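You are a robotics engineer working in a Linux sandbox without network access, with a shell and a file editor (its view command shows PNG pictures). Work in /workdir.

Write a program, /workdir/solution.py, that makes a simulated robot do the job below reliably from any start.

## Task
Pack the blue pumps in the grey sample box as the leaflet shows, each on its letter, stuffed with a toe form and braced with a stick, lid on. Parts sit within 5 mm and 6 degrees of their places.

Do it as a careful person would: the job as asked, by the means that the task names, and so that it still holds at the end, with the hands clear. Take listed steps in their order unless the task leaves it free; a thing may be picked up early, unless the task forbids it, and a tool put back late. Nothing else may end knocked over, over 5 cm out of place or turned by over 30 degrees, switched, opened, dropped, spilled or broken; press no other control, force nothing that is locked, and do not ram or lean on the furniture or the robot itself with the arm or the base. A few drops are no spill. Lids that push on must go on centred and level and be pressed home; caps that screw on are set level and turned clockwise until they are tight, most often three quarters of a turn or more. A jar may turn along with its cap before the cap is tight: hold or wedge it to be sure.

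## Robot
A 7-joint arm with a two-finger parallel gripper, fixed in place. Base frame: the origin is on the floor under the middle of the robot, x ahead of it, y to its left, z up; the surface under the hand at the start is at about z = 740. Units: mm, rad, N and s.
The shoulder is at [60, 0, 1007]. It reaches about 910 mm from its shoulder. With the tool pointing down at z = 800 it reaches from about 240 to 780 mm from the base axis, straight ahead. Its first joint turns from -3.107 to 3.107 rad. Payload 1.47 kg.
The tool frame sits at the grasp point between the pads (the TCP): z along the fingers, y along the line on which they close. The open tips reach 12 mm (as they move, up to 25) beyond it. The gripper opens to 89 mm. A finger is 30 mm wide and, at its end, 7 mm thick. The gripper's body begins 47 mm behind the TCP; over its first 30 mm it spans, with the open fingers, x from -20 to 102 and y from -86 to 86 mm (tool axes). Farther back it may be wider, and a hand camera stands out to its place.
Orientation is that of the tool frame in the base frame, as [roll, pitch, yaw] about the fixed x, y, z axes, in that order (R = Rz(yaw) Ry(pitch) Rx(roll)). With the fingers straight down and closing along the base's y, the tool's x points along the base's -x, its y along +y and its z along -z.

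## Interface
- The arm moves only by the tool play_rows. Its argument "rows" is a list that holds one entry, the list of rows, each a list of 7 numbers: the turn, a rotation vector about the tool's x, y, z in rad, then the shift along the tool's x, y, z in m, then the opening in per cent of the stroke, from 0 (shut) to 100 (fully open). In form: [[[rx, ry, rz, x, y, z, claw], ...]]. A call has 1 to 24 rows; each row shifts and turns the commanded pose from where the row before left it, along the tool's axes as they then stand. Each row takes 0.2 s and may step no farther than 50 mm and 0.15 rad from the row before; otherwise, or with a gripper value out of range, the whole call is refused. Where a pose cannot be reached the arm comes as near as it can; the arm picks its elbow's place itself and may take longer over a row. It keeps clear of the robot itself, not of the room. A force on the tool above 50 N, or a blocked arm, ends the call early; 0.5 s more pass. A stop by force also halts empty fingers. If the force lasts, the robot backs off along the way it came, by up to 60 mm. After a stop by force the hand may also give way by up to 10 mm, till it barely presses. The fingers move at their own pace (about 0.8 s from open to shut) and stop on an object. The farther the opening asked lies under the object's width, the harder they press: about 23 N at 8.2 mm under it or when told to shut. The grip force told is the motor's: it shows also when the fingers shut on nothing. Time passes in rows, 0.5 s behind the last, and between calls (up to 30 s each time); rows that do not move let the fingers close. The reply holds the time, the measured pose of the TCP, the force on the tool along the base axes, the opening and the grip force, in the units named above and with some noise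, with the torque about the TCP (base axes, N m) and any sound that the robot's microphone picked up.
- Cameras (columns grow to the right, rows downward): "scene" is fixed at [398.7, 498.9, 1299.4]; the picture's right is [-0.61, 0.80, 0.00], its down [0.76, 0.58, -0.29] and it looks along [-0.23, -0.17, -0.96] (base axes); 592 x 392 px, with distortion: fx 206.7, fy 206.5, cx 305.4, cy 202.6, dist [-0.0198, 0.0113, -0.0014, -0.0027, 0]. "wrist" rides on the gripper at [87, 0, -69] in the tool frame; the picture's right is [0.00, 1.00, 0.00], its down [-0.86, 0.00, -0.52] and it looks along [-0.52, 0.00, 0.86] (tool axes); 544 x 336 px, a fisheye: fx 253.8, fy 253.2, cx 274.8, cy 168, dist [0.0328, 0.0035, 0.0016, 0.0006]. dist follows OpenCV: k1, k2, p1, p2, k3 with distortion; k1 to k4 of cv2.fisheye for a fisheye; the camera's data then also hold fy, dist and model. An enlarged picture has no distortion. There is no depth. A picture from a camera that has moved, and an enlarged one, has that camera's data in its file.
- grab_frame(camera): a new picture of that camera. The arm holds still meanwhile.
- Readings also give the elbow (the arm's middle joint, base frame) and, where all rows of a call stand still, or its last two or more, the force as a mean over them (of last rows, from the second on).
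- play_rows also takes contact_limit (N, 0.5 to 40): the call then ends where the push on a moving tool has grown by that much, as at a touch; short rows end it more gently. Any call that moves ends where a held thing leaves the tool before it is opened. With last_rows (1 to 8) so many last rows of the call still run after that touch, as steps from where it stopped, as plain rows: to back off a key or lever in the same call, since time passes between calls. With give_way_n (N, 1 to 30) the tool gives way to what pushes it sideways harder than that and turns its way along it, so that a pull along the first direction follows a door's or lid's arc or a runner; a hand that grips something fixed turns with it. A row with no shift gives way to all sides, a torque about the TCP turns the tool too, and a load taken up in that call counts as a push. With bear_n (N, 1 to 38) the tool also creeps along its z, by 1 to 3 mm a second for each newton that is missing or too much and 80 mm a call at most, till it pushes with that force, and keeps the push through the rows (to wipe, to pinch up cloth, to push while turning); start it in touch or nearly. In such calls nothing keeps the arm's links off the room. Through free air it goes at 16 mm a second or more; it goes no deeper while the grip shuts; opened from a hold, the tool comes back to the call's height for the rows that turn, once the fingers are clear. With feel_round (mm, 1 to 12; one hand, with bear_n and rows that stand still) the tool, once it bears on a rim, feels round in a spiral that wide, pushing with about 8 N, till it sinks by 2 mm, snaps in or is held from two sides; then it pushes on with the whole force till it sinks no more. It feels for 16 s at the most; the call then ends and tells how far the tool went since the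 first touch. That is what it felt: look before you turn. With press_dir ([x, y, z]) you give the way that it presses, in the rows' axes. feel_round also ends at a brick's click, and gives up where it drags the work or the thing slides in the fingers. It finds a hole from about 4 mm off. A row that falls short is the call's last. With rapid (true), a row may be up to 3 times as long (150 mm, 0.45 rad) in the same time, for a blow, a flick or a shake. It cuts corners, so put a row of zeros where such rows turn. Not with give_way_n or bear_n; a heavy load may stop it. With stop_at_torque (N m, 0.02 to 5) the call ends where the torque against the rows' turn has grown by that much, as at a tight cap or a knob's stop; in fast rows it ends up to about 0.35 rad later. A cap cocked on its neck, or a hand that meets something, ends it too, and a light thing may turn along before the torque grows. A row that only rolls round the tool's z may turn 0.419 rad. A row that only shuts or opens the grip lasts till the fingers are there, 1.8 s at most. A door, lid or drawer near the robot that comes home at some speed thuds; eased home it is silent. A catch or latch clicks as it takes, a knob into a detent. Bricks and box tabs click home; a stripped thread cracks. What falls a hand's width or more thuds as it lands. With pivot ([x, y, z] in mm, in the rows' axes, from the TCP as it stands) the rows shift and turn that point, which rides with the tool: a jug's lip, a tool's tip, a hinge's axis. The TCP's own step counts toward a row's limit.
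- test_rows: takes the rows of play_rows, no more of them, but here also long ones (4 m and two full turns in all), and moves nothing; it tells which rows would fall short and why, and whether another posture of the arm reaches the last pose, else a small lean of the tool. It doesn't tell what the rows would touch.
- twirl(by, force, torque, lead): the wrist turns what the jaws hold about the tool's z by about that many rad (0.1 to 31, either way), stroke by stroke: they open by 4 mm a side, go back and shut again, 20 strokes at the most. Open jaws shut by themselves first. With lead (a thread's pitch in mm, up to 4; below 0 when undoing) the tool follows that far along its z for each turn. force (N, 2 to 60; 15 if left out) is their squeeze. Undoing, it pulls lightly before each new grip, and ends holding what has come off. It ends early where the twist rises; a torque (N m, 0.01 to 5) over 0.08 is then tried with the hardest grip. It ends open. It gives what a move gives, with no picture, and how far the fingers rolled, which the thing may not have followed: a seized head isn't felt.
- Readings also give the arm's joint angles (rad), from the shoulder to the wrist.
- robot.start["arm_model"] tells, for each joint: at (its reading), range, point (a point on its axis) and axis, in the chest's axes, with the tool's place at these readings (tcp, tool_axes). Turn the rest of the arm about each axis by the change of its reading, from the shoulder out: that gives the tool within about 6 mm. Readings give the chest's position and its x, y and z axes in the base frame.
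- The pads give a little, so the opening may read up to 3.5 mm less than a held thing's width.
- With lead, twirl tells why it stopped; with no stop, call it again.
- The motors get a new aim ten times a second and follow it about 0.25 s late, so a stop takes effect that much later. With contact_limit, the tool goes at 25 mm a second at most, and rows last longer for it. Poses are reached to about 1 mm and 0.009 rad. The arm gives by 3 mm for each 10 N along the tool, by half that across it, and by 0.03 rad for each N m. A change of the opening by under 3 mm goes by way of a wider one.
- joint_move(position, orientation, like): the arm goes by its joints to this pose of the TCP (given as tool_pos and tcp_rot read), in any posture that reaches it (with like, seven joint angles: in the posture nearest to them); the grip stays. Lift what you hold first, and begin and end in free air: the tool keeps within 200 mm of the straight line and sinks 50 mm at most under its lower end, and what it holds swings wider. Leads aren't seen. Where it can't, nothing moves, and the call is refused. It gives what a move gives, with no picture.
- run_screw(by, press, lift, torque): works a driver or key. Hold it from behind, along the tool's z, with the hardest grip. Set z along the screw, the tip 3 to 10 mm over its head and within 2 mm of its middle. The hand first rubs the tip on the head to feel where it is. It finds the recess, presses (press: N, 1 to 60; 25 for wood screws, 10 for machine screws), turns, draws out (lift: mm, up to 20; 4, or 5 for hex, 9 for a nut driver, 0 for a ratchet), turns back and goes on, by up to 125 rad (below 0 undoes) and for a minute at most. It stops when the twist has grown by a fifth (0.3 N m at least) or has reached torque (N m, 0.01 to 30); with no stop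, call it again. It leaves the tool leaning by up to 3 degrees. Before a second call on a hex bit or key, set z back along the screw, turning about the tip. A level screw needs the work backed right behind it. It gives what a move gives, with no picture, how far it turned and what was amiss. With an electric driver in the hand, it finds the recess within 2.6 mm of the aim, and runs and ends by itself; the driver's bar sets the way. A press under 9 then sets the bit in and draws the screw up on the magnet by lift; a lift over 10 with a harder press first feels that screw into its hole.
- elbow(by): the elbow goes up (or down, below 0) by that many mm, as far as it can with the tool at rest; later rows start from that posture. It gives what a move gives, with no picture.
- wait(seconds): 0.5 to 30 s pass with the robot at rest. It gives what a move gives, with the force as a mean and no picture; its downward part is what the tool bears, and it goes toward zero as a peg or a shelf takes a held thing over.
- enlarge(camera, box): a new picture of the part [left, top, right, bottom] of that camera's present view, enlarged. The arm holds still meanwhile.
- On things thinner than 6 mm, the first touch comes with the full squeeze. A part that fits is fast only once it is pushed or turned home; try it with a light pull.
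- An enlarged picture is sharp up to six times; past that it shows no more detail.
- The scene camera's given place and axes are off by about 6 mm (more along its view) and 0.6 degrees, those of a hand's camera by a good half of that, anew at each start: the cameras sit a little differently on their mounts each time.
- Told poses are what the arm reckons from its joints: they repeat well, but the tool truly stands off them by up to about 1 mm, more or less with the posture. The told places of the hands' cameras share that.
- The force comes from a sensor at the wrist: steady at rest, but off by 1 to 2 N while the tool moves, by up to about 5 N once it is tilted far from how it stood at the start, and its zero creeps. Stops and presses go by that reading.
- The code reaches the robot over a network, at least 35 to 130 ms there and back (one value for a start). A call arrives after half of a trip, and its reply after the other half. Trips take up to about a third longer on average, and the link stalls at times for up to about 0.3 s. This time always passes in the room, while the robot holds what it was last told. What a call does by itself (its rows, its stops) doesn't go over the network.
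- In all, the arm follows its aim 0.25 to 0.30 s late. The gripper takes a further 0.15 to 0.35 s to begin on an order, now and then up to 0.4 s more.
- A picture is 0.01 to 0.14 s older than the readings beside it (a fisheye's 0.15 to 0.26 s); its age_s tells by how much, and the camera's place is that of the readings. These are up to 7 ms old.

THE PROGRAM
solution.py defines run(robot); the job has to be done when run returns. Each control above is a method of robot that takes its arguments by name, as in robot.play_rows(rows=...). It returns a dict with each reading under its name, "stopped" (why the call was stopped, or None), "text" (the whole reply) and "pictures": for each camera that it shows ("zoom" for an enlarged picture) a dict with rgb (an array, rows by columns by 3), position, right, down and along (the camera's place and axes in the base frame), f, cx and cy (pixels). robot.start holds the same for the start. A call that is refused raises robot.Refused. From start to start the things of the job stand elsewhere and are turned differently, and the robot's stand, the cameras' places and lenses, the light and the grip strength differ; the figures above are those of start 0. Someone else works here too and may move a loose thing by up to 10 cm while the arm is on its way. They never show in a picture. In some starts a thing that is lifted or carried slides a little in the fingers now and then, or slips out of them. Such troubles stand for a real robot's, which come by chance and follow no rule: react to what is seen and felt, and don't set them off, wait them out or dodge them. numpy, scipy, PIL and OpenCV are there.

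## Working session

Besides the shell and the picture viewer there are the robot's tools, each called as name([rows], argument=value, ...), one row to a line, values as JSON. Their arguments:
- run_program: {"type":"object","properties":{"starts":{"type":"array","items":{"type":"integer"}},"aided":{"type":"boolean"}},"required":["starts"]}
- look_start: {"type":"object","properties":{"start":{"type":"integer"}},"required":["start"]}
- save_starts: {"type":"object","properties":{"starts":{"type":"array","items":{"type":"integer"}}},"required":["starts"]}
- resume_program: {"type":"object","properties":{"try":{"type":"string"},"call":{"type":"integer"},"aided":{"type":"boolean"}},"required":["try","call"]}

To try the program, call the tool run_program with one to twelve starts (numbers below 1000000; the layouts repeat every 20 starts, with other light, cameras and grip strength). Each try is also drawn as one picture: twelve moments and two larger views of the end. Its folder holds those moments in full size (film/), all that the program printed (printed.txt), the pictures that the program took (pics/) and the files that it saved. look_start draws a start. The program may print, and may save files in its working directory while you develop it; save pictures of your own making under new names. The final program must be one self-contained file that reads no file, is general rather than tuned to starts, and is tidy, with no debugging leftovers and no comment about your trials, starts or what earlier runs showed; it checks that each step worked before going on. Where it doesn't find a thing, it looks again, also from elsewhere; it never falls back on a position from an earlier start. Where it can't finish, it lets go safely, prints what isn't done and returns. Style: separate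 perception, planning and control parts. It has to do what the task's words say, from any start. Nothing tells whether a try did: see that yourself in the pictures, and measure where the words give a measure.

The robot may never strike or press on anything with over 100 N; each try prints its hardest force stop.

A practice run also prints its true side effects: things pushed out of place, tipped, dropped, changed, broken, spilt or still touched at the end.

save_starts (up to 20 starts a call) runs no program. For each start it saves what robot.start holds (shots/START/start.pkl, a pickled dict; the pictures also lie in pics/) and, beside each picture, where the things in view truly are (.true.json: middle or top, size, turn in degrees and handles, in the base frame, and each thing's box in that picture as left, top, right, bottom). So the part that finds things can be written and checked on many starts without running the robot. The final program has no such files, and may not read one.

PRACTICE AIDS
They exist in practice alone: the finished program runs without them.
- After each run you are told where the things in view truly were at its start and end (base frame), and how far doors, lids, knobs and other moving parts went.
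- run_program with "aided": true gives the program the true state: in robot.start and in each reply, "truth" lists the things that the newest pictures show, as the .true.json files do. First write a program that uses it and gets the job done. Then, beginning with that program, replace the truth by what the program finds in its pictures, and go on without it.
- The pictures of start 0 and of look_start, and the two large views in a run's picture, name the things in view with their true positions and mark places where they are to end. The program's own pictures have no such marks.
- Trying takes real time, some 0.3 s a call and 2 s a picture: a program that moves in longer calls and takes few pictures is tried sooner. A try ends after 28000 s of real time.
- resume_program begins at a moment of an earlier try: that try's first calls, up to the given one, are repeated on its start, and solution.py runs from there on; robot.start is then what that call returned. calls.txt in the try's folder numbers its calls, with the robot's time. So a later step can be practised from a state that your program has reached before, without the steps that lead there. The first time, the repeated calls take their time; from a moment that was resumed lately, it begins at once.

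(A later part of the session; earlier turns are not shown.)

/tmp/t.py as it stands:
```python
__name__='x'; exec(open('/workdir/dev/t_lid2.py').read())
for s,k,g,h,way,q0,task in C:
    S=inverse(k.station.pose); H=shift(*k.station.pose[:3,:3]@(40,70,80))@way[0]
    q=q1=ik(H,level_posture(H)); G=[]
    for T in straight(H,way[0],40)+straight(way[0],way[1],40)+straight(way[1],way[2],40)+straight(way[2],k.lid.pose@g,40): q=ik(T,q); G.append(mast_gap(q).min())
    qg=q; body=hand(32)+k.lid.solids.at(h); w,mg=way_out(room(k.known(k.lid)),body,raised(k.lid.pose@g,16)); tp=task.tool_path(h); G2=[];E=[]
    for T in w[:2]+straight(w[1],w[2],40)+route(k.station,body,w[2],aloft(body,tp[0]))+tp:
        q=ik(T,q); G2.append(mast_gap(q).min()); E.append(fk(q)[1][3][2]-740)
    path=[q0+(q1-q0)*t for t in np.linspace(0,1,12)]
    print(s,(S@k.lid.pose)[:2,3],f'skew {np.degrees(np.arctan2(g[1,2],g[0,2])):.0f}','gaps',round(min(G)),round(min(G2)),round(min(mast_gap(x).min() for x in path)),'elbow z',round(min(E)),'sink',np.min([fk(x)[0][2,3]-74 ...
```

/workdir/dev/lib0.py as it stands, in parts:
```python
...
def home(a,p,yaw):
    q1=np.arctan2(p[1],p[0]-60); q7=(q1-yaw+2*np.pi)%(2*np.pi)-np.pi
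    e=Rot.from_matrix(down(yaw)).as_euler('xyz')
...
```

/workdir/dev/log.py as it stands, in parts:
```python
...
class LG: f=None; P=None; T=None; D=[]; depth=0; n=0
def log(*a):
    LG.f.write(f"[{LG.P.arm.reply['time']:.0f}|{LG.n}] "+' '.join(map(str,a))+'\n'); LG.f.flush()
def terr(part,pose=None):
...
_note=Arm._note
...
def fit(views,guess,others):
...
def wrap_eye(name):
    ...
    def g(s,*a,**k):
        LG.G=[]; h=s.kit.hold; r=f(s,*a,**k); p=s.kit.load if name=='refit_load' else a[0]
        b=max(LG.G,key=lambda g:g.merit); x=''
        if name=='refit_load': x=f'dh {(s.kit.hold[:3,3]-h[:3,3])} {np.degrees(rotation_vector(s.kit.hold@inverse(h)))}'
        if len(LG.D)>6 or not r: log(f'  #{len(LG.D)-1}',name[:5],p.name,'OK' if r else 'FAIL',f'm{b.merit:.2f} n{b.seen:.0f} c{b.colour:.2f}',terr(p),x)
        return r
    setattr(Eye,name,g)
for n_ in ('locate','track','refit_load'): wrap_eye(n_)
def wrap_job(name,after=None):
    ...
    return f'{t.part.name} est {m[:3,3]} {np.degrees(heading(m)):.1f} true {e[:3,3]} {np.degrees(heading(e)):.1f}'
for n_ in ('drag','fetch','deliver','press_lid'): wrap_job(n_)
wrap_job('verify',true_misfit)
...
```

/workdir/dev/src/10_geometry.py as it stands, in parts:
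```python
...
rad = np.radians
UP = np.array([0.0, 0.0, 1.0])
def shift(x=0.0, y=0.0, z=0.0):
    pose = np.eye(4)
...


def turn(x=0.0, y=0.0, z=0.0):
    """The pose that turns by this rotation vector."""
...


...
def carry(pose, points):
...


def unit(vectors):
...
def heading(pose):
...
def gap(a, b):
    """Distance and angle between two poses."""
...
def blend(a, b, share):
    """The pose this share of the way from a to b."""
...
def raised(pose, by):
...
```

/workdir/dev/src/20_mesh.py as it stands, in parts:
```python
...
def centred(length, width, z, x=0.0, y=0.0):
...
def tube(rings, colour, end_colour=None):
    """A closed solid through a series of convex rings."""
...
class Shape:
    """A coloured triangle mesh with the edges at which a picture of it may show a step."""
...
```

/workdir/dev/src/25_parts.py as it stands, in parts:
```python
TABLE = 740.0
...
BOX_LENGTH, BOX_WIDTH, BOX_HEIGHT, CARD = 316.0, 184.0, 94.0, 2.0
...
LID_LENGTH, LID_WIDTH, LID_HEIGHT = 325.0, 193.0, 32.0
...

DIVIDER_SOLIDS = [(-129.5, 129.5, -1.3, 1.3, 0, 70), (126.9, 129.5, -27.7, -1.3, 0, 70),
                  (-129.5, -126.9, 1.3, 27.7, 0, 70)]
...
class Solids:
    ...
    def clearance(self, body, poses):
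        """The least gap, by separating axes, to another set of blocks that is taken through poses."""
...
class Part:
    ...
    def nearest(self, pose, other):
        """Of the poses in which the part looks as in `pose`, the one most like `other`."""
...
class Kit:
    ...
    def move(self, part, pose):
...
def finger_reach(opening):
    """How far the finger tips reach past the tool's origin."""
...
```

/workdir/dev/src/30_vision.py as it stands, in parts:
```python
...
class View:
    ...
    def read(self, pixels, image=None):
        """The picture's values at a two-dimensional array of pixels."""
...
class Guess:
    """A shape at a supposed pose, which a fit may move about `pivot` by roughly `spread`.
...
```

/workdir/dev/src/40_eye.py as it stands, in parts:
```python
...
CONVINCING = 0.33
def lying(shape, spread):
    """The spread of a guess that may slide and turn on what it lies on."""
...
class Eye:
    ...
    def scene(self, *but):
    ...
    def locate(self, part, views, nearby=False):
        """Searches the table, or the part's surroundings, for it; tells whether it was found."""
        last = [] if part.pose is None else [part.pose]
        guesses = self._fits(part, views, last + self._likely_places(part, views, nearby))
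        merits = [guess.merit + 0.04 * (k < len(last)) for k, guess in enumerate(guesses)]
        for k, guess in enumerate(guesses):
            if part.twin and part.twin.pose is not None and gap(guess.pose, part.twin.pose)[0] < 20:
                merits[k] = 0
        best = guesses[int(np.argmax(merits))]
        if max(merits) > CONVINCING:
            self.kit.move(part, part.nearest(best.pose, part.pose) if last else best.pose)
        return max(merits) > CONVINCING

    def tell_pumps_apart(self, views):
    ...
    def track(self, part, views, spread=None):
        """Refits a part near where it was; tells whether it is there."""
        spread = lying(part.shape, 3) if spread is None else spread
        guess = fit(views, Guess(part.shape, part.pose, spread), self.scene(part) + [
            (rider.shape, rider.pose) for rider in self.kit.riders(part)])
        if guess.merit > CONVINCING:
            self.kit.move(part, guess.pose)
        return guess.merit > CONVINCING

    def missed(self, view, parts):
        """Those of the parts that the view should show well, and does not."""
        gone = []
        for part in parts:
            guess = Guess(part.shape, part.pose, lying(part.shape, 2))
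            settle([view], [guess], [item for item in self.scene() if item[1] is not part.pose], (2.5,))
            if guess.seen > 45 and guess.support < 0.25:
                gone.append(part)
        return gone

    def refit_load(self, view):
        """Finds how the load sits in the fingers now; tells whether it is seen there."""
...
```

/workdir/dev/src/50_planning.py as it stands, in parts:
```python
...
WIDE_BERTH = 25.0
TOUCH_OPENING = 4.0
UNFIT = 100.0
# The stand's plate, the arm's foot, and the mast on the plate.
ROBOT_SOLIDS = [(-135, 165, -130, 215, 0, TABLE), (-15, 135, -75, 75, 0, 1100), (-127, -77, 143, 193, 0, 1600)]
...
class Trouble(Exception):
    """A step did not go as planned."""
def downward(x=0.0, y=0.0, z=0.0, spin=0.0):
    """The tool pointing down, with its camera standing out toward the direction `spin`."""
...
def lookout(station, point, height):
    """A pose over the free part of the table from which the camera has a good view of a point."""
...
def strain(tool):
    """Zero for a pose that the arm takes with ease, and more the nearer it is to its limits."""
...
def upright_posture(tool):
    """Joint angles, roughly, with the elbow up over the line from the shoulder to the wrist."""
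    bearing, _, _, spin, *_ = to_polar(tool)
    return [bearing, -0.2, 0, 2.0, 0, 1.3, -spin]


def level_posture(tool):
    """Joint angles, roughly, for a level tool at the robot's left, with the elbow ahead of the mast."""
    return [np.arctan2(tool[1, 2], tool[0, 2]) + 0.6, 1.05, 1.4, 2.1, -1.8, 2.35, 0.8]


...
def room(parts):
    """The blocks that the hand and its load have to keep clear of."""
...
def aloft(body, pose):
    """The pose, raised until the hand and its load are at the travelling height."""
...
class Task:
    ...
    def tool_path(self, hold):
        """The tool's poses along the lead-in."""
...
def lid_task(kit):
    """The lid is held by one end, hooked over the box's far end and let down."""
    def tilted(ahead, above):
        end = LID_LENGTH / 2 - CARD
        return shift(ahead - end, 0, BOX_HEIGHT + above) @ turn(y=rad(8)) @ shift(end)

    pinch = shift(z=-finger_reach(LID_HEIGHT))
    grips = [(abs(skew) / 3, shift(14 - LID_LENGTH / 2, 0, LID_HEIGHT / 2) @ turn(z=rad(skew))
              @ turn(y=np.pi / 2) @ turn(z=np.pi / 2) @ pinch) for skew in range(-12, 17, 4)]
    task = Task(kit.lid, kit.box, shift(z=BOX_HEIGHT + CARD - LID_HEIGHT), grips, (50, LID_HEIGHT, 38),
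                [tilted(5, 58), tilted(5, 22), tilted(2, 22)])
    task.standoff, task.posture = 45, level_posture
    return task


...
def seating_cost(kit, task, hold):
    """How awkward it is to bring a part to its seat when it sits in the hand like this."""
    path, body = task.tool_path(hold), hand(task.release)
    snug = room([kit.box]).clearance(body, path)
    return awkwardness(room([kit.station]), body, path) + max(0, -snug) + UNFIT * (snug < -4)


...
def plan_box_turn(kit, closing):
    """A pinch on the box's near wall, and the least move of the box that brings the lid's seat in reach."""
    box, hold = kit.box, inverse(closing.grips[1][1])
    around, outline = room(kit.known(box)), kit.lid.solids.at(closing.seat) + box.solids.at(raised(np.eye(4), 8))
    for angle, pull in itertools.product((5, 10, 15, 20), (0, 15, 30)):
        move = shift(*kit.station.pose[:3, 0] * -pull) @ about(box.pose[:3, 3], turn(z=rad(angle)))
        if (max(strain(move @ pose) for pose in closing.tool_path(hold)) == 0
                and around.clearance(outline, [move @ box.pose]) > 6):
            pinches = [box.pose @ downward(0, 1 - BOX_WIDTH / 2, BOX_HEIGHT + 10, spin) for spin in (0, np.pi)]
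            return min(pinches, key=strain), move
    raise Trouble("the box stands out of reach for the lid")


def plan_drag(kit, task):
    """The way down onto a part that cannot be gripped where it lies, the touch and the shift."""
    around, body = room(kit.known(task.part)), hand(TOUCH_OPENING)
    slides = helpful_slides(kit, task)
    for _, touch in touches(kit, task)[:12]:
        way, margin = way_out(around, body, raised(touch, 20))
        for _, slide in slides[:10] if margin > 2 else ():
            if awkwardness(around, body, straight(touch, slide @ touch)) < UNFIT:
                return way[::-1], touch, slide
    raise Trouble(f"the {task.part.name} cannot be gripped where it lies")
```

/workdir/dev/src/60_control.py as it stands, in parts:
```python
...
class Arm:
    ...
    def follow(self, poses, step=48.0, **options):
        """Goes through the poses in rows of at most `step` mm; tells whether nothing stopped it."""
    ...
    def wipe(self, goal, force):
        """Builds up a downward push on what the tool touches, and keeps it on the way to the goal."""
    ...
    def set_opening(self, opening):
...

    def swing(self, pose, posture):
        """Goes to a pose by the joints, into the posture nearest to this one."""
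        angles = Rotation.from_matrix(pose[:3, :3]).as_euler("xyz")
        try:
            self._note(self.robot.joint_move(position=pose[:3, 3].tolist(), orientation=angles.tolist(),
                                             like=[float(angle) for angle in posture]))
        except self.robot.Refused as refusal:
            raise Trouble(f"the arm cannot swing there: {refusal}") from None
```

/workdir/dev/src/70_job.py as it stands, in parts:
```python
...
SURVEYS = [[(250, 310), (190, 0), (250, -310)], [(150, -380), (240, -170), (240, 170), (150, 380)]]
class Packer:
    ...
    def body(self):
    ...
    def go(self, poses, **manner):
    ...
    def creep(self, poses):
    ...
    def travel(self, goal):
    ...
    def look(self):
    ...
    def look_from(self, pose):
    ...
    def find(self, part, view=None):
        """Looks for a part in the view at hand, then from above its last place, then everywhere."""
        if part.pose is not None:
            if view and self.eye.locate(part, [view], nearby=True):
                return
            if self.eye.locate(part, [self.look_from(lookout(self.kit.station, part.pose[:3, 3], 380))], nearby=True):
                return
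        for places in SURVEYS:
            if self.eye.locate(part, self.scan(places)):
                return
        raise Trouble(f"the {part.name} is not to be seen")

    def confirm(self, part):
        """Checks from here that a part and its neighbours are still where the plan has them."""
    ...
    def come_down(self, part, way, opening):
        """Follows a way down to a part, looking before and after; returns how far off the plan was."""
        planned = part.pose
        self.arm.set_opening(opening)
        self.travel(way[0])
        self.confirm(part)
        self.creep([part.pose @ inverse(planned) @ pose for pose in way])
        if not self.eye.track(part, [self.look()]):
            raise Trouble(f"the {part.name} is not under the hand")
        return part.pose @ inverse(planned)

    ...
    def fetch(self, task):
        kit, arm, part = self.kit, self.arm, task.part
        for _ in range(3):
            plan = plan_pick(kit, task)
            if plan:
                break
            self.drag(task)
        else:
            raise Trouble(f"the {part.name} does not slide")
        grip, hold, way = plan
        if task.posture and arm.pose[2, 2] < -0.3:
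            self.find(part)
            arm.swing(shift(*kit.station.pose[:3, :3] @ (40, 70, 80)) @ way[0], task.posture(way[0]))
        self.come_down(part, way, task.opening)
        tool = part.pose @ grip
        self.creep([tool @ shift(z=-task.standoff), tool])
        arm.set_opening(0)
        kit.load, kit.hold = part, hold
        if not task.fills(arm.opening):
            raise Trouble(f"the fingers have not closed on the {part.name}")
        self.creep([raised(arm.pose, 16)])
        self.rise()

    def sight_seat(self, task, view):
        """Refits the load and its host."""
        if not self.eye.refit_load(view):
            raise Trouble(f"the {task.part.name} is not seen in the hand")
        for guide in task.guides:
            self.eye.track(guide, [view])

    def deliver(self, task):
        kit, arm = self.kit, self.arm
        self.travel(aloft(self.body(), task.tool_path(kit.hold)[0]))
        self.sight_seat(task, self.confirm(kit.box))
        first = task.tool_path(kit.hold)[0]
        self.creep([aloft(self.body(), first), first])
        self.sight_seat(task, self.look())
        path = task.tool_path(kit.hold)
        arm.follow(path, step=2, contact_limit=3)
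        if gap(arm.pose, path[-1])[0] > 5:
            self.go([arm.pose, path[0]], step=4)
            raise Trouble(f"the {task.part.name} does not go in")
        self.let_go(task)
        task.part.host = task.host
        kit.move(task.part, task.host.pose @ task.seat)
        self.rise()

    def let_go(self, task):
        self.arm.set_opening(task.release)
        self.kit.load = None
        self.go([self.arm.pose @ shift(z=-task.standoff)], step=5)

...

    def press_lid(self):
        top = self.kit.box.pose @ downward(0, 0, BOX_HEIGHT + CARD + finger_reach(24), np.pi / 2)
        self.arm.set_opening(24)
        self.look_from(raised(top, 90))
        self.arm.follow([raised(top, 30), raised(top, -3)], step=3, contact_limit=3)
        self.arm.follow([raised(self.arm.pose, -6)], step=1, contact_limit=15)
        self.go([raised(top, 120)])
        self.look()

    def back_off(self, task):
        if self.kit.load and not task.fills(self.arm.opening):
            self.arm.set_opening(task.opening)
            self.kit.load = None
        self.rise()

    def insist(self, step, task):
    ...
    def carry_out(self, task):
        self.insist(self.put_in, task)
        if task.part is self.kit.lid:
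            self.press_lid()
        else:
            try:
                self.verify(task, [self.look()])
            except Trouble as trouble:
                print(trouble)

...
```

View /workdir/dev/v/a.png

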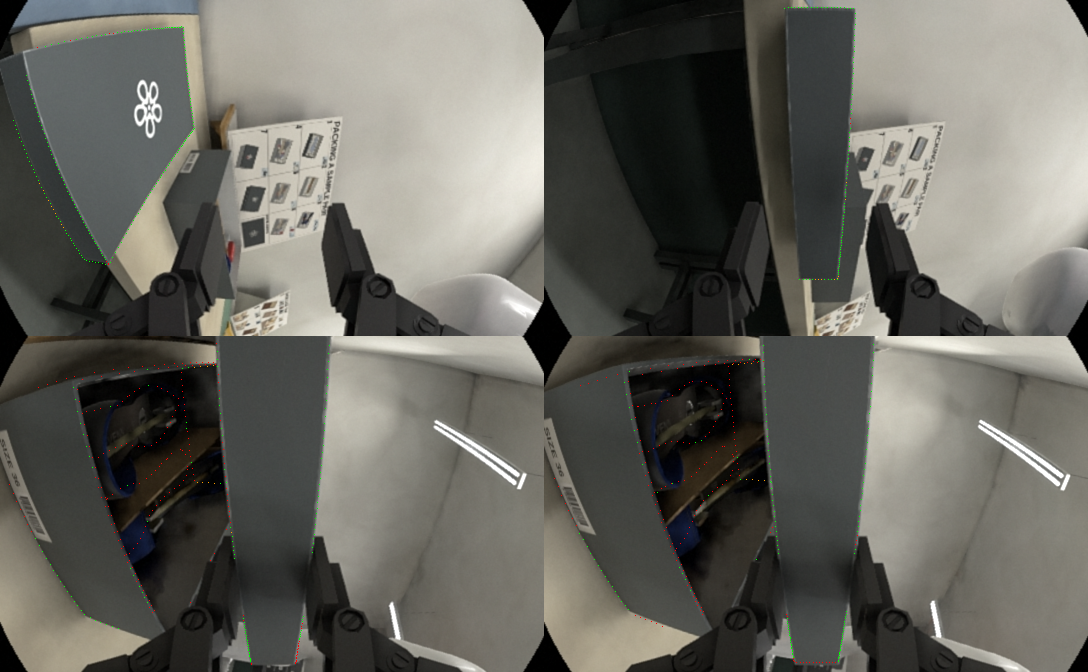

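```bash
cd /workdir; python3 - <<'E'
p='dev/src/60_control.py'; s=open(p).read()
old=s[s.index("    def swing("):]
new='''    def swing(self, goal, posture, stages=1):
        """Goes to a pose by the joints, into the posture nearest to this one."""
        start, joints = self.pose, self.joints
        for share in np.linspace(0, 1, stages + 1)[1:]:
            pose = blend(start, goal, share)
            angles = Rotation.from_matrix(pose[:3, :3]).as_euler("xyz")
            try:
                self._note(self.robot.joint_move(position=pose[:3, 3].tolist(), orientation=angles.tolist(),
                                                 like=(joints + (posture - joints) * share).tolist()))
            except self.robot.Refused as refusal:
                raise Trouble(f"the arm cannot swing there ({refusal})") from None


'''
s=s.replace(old,new); open(p,'w').write(s)

p='dev/src/50_planning.py'; s=open(p).read()
s=s.replace('''    snug = room([kit.box]).clearance(body, path)
''','''    path.append(path[-1] @ shift(z=-RETREAT))
    snug = room([kit.box]).clearance(body, path)
''').replace("TOUCH_OPENING = 4.0\n","TOUCH_OPENING = 4.0\nRETREAT = 28.0\n")
s=s.replace("max(strain(move @ pose) for pose in closing.tool_path(hold)) == 0","strain(move @ closing.tool_path(hold)[-1] @ shift(z=-RETREAT)) == 0")
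s=s.replace('''def plan_drag(''','''def plan_nudge(lid, veer):
    """Where to touch a lid that rides on the box's rim, and which way to slide it so that it drops."""
    uphill = unit(lid.pose[2, :2] * (LID_LENGTH, LID_WIDTH))
    spot = carry(lid.pose, (*uphill * (LID_LENGTH, LID_WIDTH) * 0.3, LID_HEIGHT))
    return spot, shift(*carry(turn(z=heading(lid.pose) + veer), (*uphill * 9, 0)))


def plan_drag(''')
open(p,'w').write(s)

p='dev/src/25_parts.py'; s=open(p).read()
s=s.replace('''DIVIDER_SOLIDS =''','''# The box as it looks with the lid's shadow in it.
SHADED_BOX = Shape(tube([centred(BOX_LENGTH, BOX_WIDTH, z) for z in (0, BOX_HEIGHT)], "slate", "hand"))

DIVIDER_SOLIDS =''')
open(p,'w').write(s)

p='dev/src/40_eye.py'; s=open(p).read()
s=s.replace('''        if max(merits) > CONVINCING:
            self.kit.move(part, part.nearest(best.pose, part.pose) if last else best.pose)
        return max(merits) > CONVINCING
''','''        if max(merits) <= CONVINCING:
            return False
        pose = part.nearest(best.pose, part.pose) if last else best.pose
        unmoved = last and gap(pose, part.pose)[0] < 3
        self.kit.move(part, blend(part.pose, pose, 0.6) if unmoved else pose)
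        return True
''')
s=s.replace('''    def missed(self''','''    def still_there(self, part, view, shape=None):
        """Whether a view, which need not be good for measuring, shows a part where it was."""
        guess = fit([view], Guess(shape or part.shape, part.pose, lying(part.shape, 3)), self.scene(part))
        distance, angle = gap(guess.pose, part.pose)
        return guess.merit > CONVINCING and distance < 4.5 and angle < rad(5)

    def find_lid_on_box(self, view):
        """Finds the lid down on the box or riding on its rim; tells whether it is there at all."""
        box, lid = self.kit.box, self.kit.lid
        sink = LID_HEIGHT - CARD
        starts = [shift(z=BOX_HEIGHT - sink * share) @ turn(x=x * sink / BOX_WIDTH, y=y * sink / BOX_LENGTH)
                  for share, x, y in ((1, 0, 0), (0, 0, 0), (0.5, 1, 0), (0.5, -1, 0), (0.5, 0, 1), (0.5, 0, -1))]
        best = max((fit([view], Guess(lid.shape, box.pose @ start, (7, 7, 3, 0.03, 0.02, 0.04)), [])
                    for start in starts), key=lambda guess: guess.merit)
        if best.merit > CONVINCING:
            lid.pose = best.pose
        return best.merit > CONVINCING

    def missed(self''')
s=s.replace("spread = lying(part.shape, 3) if spread is None else spread","spread = lying(part.shape, 1.5) if spread is None else spread")
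open(p,'w').write(s)

p='dev/src/70_job.py'; s=open(p).read()
s=s.replace('''        if not self.eye.track(part, [self.look()]):
            raise Trouble(f"the {part.name} is not under the hand")''','''        if not self.eye.still_there(part, self.look()):
            raise Trouble(f"the {part.name} is not under the hand")''')
s=s.replace("@ way[0], task.posture(way[0]))","@ way[0], task.posture(way[0]), 3)")
s=s.replace("self.go([self.arm.pose @ shift(z=-task.standoff)], step=5)","self.go([self.arm.pose @ shift(z=-RETREAT)], step=5)")
s=s.replace('''            if self.eye.locate(part, [self.look_from(lookout(self.kit.station, part.pose[:3, 3], 380))], nearby=True):
                return
        for places in SURVEYS:''','''            above = raised(self.arm.pose, 130) if self.kit.load else lookout(self.kit.station, part.pose[:3, 3], 380)
            if self.eye.locate(part, [self.look_from(above)], nearby=True):
                return
        for places in () if self.kit.load else SURVEYS:''')
old=s[s.index("    def sight_seat("):s.index("        path = task.tool_path(kit.hold)\n")]
new='''    def sight_seat(self, task, view):
        """Refits the load and what guides it."""
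        if not self.eye.refit_load(view):
            raise Trouble(f"the {task.part.name} is not seen in the hand")
        for guide in task.guides:
            self.eye.track(guide, [view])
        if task.part is self.kit.lid and not self.eye.still_there(task.host, view, SHADED_BOX):
            self.find(task.host)
            raise Trouble("the box is not where it was")

    def deliver(self, task):
        kit, arm = self.kit, self.arm
        self.travel(aloft(self.body(), task.tool_path(kit.hold)[0]))
        self.sight_seat(task, self.look() if task.part is kit.lid else self.confirm(kit.box))
        first = task.tool_path(kit.hold)[0]
        self.creep([aloft(self.body(), first), first])
        self.sight_seat(task, self.look())
'''
s=s.replace(old,new)
old=s[s.index("    def press_lid("):s.index("    def back_off(")]
new='''    def touch(self, point):
        """Sets the finger tips down on a point of the lid; returns the height at which they meet it."""
        tool = shift(*point) @ downward(0, 0, finger_reach(TOUCH_OPENING), heading(self.kit.station.pose))
        self.travel(raised(tool, 50))
        if self.arm.follow([raised(tool, 12), raised(tool, -12)], step=2, contact_limit=3):
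            raise Trouble("the lid is not felt")
        return self.arm.pose[2, 3] - finger_reach(TOUCH_OPENING)

    def press_lid(self, task):
        """Nudges the lid off the box's rim if it rides there, and presses it home."""
        kit, arm, lid = self.kit, self.arm, task.part
        arm.set_opening(TOUCH_OPENING)
        for veer in (0, 0, 0.9, -0.9, 0, 1.6, -1.6):
            if not self.eye.find_lid_on_box(self.look_from(lookout(kit.station, kit.box.pose[:3, 3], 400))):
                raise Trouble("the lid is not on the box")
            if lid.pose[2, 3] < TABLE + task.seat[2, 3] + 7:
                if self.touch(carry(lid.pose, LID_HEIGHT * UP)) < TABLE + BOX_HEIGHT + CARD + 3:
                    arm.follow([raised(arm.pose, -8)], step=1, contact_limit=15)
                    self.go([raised(arm.pose, 120)], step=15)
                    return
            else:
                spot, slide = plan_nudge(lid, veer)
                self.touch(spot)
                arm.wipe(slide @ arm.pose, 3)
            self.go([raised(arm.pose, 60)], step=15)
        raise Trouble("the lid does not go down")

'''
s=s.replace(old,new).replace("self.press_lid()","self.insist(self.press_lid, task)")
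open(p,'w').write(s)
p='dev/src/50_planning.py'; s=open(p).read()
s=s.replace("task.standoff, task.posture = 45, level_posture","task.standoff, task.posture, task.guides = 45, level_posture, []")
s=s.replace("    return [bearing, -0.2, 0, 2.0, 0, 1.3, -spin]","    return np.array([bearing, -0.2, 0, 2.0, 0, 1.3, -spin])").replace("    return [np.arctan2(tool[1, 2], tool[0, 2]) + 0.6, 1.05, 1.4, 2.1, -1.8, 2.35, 0.8]","    return np.array([np.arctan2(tool[1, 2], tool[0, 2]) + 0.6, 1.05, 1.4, 2.1, -1.8, 2.35, 0.8])")
open(p,'w').write(s)
p='dev/log.py'; s=open(p).read()
s=s.replace("p=s.kit.load if name=='refit_load' else a[0]","p=s.kit.load if name=='refit_load' else s.kit.lid if name=='find_lid_on_box' else a[0]").replace("('locate','track','refit_load')","('locate','track','refit_load','still_there','find_lid_on_box')").replace("'deliver','press_lid'","'deliver','press_lid','turn_box'")
s=s.replace("        if len(LG.D)>6 or","        if name=='still_there': x='fit'+terr(p,b.pose)\n        if len(LG.D)>6 or")
open(p,'w').write(s)
E
python3 - <<'E'
s=open('/tmp/t.py').read()
s=s.replace("q=q1=ik(H,level_posture(H)); G=[]","L=fk(q0)[0]; Q=[q0]+[ik(blend(L,H,u),q0+(level_posture(H)-q0)*u) for u in (1/3,2/3,1)]; q=q1=Q[-1]; G=[]").replace("path=[q0+(q1-q0)*t for t in np.linspace(0,1,12)]","path=[a+(b-a)*t for a,b in zip(Q,Q[1:]) for t in np.linspace(0,1,7)]")
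open('/tmp/t.py','w').write(s)
E
python3 /tmp/t.py;  dev/b.sh dev/log.py
```

```text
24 turn 14.999999999999998 [-21. -21.]
25 turn 14.999999999999998 [-11. -11.]
14 turn 5.0 [-11. -11.]
18 turn 5.0 [-11. -11.]
20 [130. 359.] skew 4 gaps 82 88 27 elbow z 293 sink 251.0
21 [137. 351.] skew -4 gaps 170 190 106 elbow z 330 sink 239.0
22 [130. 322.] skew 0 gaps 199 209 106 elbow z 326 sink 256.0
23 [138. 362.] skew 0 gaps 172 194 114 elbow z 342 sink 242.0
24 [125. 347.] skew -4 gaps 102 102 34 elbow z 312 sink 245.0
25 [121. 335.] skew -4 gaps 110 110 35 elbow z 314 sink 243.0
26 [137. 343.] skew 0 gaps 179 197 108 elbow z 338 sink 245.0
27 [122. 357.] skew 4 gaps 87 89 23 elbow z 307 sink 249.0
28 [124. 352.] skew 0 gaps 94 96 28 elbow z 293 sink 248.0
29 [132. 353.] skew 12 gaps 177 211 183 elbow z 303 sink 244.0
31 [136. 325.] skew 4 gaps 197 199 158 elbow z 291 sink 242.0
36 [132. 314.] skew 0 gaps 186 198 98 elbow z 332 sink 247.0
10 [128. 358.] skew -4 gaps 86 87 24 elbow z 294 sink 250.0
12 [121. 353.] skew -8 gaps 104 104 34 elbow z 303 sink 244.0
13 [122. 330.] skew 4 gaps 103 104 29 elbow z 303 sink 246.0
14 [120. 348.] skew -8 gaps 107 106 33 elbow z 305 sink 244.0
15 [120. 342.] skew -4 gaps 104 103 29 elbow z 301 sink 245.0
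17 [135. 367.] skew 0 gaps 86 89 36 elbow z 311 sink 249.0
18 [119. 349.] skew -8 gaps 102 101 27 elbow z 308 sink 246.0
19 [129. 344.] skew 0 gaps 170 188 102 elbow z 325 sink 241.0
1924 solution.py
```

```bash
cd /workdir; wc -l dev/src/*.py dev/*.py; cat dev/b.sh
```

```text
    88 dev/src/10_geometry.py
    86 dev/src/20_mesh.py
   285 dev/src/25_parts.py
   472 dev/src/30_vision.py
   151 dev/src/40_eye.py
   380 dev/src/50_planning.py
    80 dev/src/60_control.py
   291 dev/src/70_job.py
    21 dev/aid.py
    48 dev/ba.py
    41 dev/cam.py
    19 dev/e1.py
    21 dev/e2.py
    19 dev/e3.py
    11 dev/e4.py
    22 dev/f_box.py
    38 dev/f_form.py
    24 dev/f_leaf.py
    45 dev/f_shoe.py
    49 dev/f_st.py
    20 dev/kin.py
    76 dev/lib0.py
    91 dev/log.py
    12 dev/m.py
    13 dev/mont.py
    53 dev/off.py
    19 dev/p0.py
    10 dev/r.py
    14 dev/res.py
    24 dev/t1.py
    28 dev/t2.py
    10 dev/t_find.py
    10 dev/t_lid.py
    23 dev/t_lid2.py
    30 dev/t_plan.py
    43 dev/x1.py
    28 dev/x2.py
    28 dev/x3.py
    13 dev/x4.py
    20 dev/x5.py
     9 dev/x6.py
    43 dev/xb.py
  2808 total
#!/bin/bash
cd /workdir; cat dev/src/*.py "$@" > solution.py; python3 -c "import solution" && wc -l solution.py
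```

```bash
cd /workdir; cat dev/src/70_job.py
```

```text
# ======================================================================================
# The job
# ======================================================================================

ATTEMPTS = 7
SURVEYS = [[(250, 310), (190, 0), (250, -310)], [(150, -380), (240, -170), (240, 170), (150, 380)]]


class Packer:
    """Carries out the leaflet's steps and checks each of them."""

    def __init__(self, robot):
        self.arm, self.kit = Arm(robot), Kit()
        self.eye = Eye(self.kit)

    # Moving

    def body(self):
        body = hand(self.arm.opening)
        return body + self.kit.load.solids.at(self.kit.hold) if self.kit.load else body

    def go(self, poses, **manner):
        if not self.arm.follow(poses, **manner):
            raise Trouble(self.arm.stopped)

    def creep(self, poses):
        self.go(poses, step=6, contact_limit=6)

    def rise(self):
        way, _ = way_out(room(self.kit.known(self.kit.load)), self.body(), self.arm.pose)
        self.creep(way)

    def travel(self, goal):
        first, *way = route(self.kit.station, self.body(), self.arm.pose, goal)
        self.creep([first])
        self.go(way)
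        self.arm.raise_elbow()
        self.creep([goal])

    # Looking

    def look(self):
        picture = self.arm.picture()
        if self.kit.load:
            self.kit.move(self.kit.load, self.arm.pose @ self.kit.hold)
        return self.eye.view(picture, self.arm.pose, self.arm.opening)

    def look_from(self, pose):
        self.travel(pose)
        return self.look()

    def scan(self, places):
        station = self.kit.station
        return [self.look_from(lookout(station, carry(station.pose, (x, y, 0)), 420)) for x, y in places]

    def find_table(self):
        start = to_polar(self.arm.pose)[0]
        for bearing in np.clip(start + np.array([0, -0.8, 0.8, -1.6, 1.6]), -2.0, 1.7):
            pose = overhead(carry(shift(*SHOULDER[:2]) @ turn(z=bearing), (440, 0, 0)), 440)
            self.arm.swing(pose, upright_posture(pose))
            view = self.look()
            if self.eye.find_table([view]):
                return view
        raise Trouble("the table is not to be seen")

    def survey(self):
        """Finds all the things, and how the camera sits on the hand."""
        kit, eye = self.kit, self.eye
        views = [self.find_table(), *self.scan(SURVEYS[0])]
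        for part in kit.parts[1:]:
            eye.locate(part, views)
            if part is kit.lid:
                eye.balance(views)
        for part in kit.parts:
            if part.pose is None:
                self.find(part)
        eye.tell_pumps_apart(views)
        eye.calibrate(views + self.views_of_box())

    def views_of_box(self):
        return [self.look_from(self.kit.box.pose @ downward(0, 0, 215, spin)) for spin in (0, np.pi)]

    def find(self, part, view=None):
        """Looks for a part in the view at hand, then from above its last place, then everywhere."""
        if part.pose is not None:
            if view and self.eye.locate(part, [view], nearby=True):
                return
            above = raised(self.arm.pose, 130) if self.kit.load else lookout(self.kit.station, part.pose[:3, 3], 380)
            if self.eye.locate(part, [self.look_from(above)], nearby=True):
                return
        for places in () if self.kit.load else SURVEYS:
            if self.eye.locate(part, self.scan(places)):
                return
        raise Trouble(f"the {part.name} is not to be seen")

    def confirm(self, part):
        """Checks from here that a part and its neighbours are still where the plan has them."""
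        planned, here, view = part.pose, self.arm.pose, self.look()
        self.find(part, view)
        distance, angle = gap(planned, part.pose)
        if distance > 9 or angle > rad(9) or gap(here, self.arm.pose)[0] > 3:
            raise Trouble(f"the {part.name} is not where it was")
        loose = [other for other in self.kit.known(part, self.kit.station, self.kit.load) if not other.host]
        for other in self.eye.missed(view, loose):
            before = other.pose
            if self.eye.locate(other, [view], nearby=True) and gap(before, other.pose)[0] > 9:
                raise Trouble(f"the {other.name} is not where it was")
        return view

    # Handling

    def come_down(self, part, way, opening):
        """Follows a way down to a part, looking before and after; returns how far off the plan was."""
        planned = part.pose
        self.arm.set_opening(opening)
        self.travel(way[0])
        self.confirm(part)
        self.creep([part.pose @ inverse(planned) @ pose for pose in way])
        if not self.eye.still_there(part, self.look()):
            raise Trouble(f"the {part.name} is not under the hand")
        return part.pose @ inverse(planned)

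    def drag(self, task):
        """Slides a part with the finger tips to where it can be gripped."""
        arm, part = self.arm, task.part
        way, touch, slide = plan_drag(self.kit, task)
        touch = self.come_down(part, way, TOUCH_OPENING) @ touch
        if arm.follow([raised(touch, 8), raised(touch, -5)], step=2, contact_limit=3):
            raise Trouble(f"the {part.name} is not felt")
        start = arm.pose
        arm.wipe(slide @ start, 4)
        part.pose = shift(*(arm.pose - start)[:2, 3]) @ part.pose
        self.go([raised(arm.pose, 20)], step=6)
        self.rise()
        self.find(part)

    def turn_box(self, closing):
        """Takes the box by its wall and turns it a little toward the robot."""
        arm, box = self.arm, self.kit.box
        pinch, move = plan_box_turn(self.kit, closing)
        pinch = self.come_down(box, [raised(pinch, 45), raised(pinch, 30)], 18) @ pinch
        self.creep([pinch])
        arm.set_opening(0)
        if 1 < arm.opening < 4:
            self.go(straight(arm.pose, move @ arm.pose), step=4)
            self.kit.move(box, move @ box.pose)
        arm.set_opening(18)
        self.go([raised(arm.pose, 110)], step=12)
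        self.find(box, self.look())

    def stage_lid(self, closing):
        """Slides the lid out over the table's edge, which also makes room behind it."""
        if not helpful_slides(self.kit, closing):
            self.turn_box(closing)
        self.drag(closing)

    def fetch(self, task):
        kit, arm, part = self.kit, self.arm, task.part
        for _ in range(3):
            plan = plan_pick(kit, task)
            if plan:
                break
            self.drag(task)
        else:
            raise Trouble(f"the {part.name} does not slide")
        grip, hold, way = plan
        if task.posture and arm.pose[2, 2] < -0.3:
            self.find(part)
            arm.swing(shift(*kit.station.pose[:3, :3] @ (40, 70, 80)) @ way[0], task.posture(way[0]), 3)
        self.come_down(part, way, task.opening)
        tool = part.pose @ grip
        self.creep([tool @ shift(z=-task.standoff), tool])
        arm.set_opening(0)
        kit.load, kit.hold = part, hold
        if not task.fills(arm.opening):
            raise Trouble(f"the fingers have not closed on the {part.name}")
        self.creep([raised(arm.pose, 16)])
        self.rise()

    def sight_seat(self, task, view):
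        """Refits the load and what guides it."""
        if not self.eye.refit_load(view):
            raise Trouble(f"the {task.part.name} is not seen in the hand")
        for guide in task.guides:
            self.eye.track(guide, [view])
        if task.part is self.kit.lid and not self.eye.still_there(task.host, view, SHADED_BOX):
            self.find(task.host)
            raise Trouble("the box is not where it was")

    def deliver(self, task):
        kit, arm = self.kit, self.arm
        self.travel(aloft(self.body(), task.tool_path(kit.hold)[0]))
        self.sight_seat(task, self.look() if task.part is kit.lid else self.confirm(kit.box))
        first = task.tool_path(kit.hold)[0]
        self.creep([aloft(self.body(), first), first])
        self.sight_seat(task, self.look())
        path = task.tool_path(kit.hold)
        arm.follow(path, step=2, contact_limit=3)
        if gap(arm.pose, path[-1])[0] > 5:
            self.go([arm.pose, path[0]], step=4)
            raise Trouble(f"the {task.part.name} does not go in")
        self.let_go(task)
        task.part.host = task.host
        kit.move(task.part, task.host.pose @ task.seat)
        self.rise()

    def let_go(self, task):
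        self.arm.set_opening(task.release)
        self.kit.load = None
        self.go([self.arm.pose @ shift(z=-RETREAT)], step=5)

    def verify(self, task, views):
        if not self.eye.track(task.part, views, (3, 3, 1, 0.02, 0.02, 0.05)):
            raise Trouble(f"the {task.part.name} is not seen in its place")
        distance, angle = task.misfit()
        if distance > 4.5 or angle > 5.5:
            raise Trouble(f"the {task.part.name} is off by {distance:.1f} mm and {angle:.1f} degrees")

    def touch(self, point):
        """Sets the finger tips down on a point of the lid; returns the height at which they meet it."""
        tool = shift(*point) @ downward(0, 0, finger_reach(TOUCH_OPENING), heading(self.kit.station.pose))
        self.travel(raised(tool, 50))
        if self.arm.follow([raised(tool, 12), raised(tool, -12)], step=2, contact_limit=3):
            raise Trouble("the lid is not felt")
        return self.arm.pose[2, 3] - finger_reach(TOUCH_OPENING)

    def press_lid(self, task):
        """Nudges the lid off the box's rim if it rides there, and presses it home."""
        kit, arm, lid = self.kit, self.arm, task.part
        arm.set_opening(TOUCH_OPENING)
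        for veer in (0, 0, 0.9, -0.9, 0, 1.6, -1.6):
            if not self.eye.find_lid_on_box(self.look_from(lookout(kit.station, kit.box.pose[:3, 3], 400))):
                raise Trouble("the lid is not on the box")
            if lid.pose[2, 3] < TABLE + task.seat[2, 3] + 7:
                if self.touch(carry(lid.pose, LID_HEIGHT * UP)) < TABLE + BOX_HEIGHT + CARD + 3:
                    arm.follow([raised(arm.pose, -8)], step=1, contact_limit=15)
                    self.go([raised(arm.pose, 120)], step=15)
                    return
            else:
                spot, slide = plan_nudge(lid, veer)
                self.touch(spot)
                arm.wipe(slide @ arm.pose, 3)
            self.go([raised(arm.pose, 60)], step=15)
        raise Trouble("the lid does not go down")

    def back_off(self, task):
        if self.kit.load and not task.fills(self.arm.opening):
            self.arm.set_opening(task.opening)
            self.kit.load = None
        self.rise()

    def insist(self, step, task):
        for _ in range(ATTEMPTS):
            try:
                return step(task)
            except Trouble as trouble:
                print(f"Once more: {trouble}.")
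                self.back_off(task)
        raise Trouble(f"the {task.part.name} is not packed")

    def put_in(self, task):
        if not self.kit.load:
            self.fetch(task)
        self.deliver(task)

    def carry_out(self, task):
        self.insist(self.put_in, task)
        if task.part is self.kit.lid:
            self.insist(self.press_lid, task)
        else:
            try:
                self.verify(task, [self.look()])
            except Trouble as trouble:
                print(trouble)

    def pack(self):
        self.survey()
        tasks = packing_order(self.kit)
        for task in tasks:
            if task.part is self.kit.carton:
                self.insist(self.stage_lid, tasks[-1])
            if task.part is self.kit.lid:
                self.views_of_box()
            self.carry_out(task)


def run(robot):
    try:
        Packer(robot).pack()
    except Trouble as trouble:
        print(f"Not done: {trouble}.")
```

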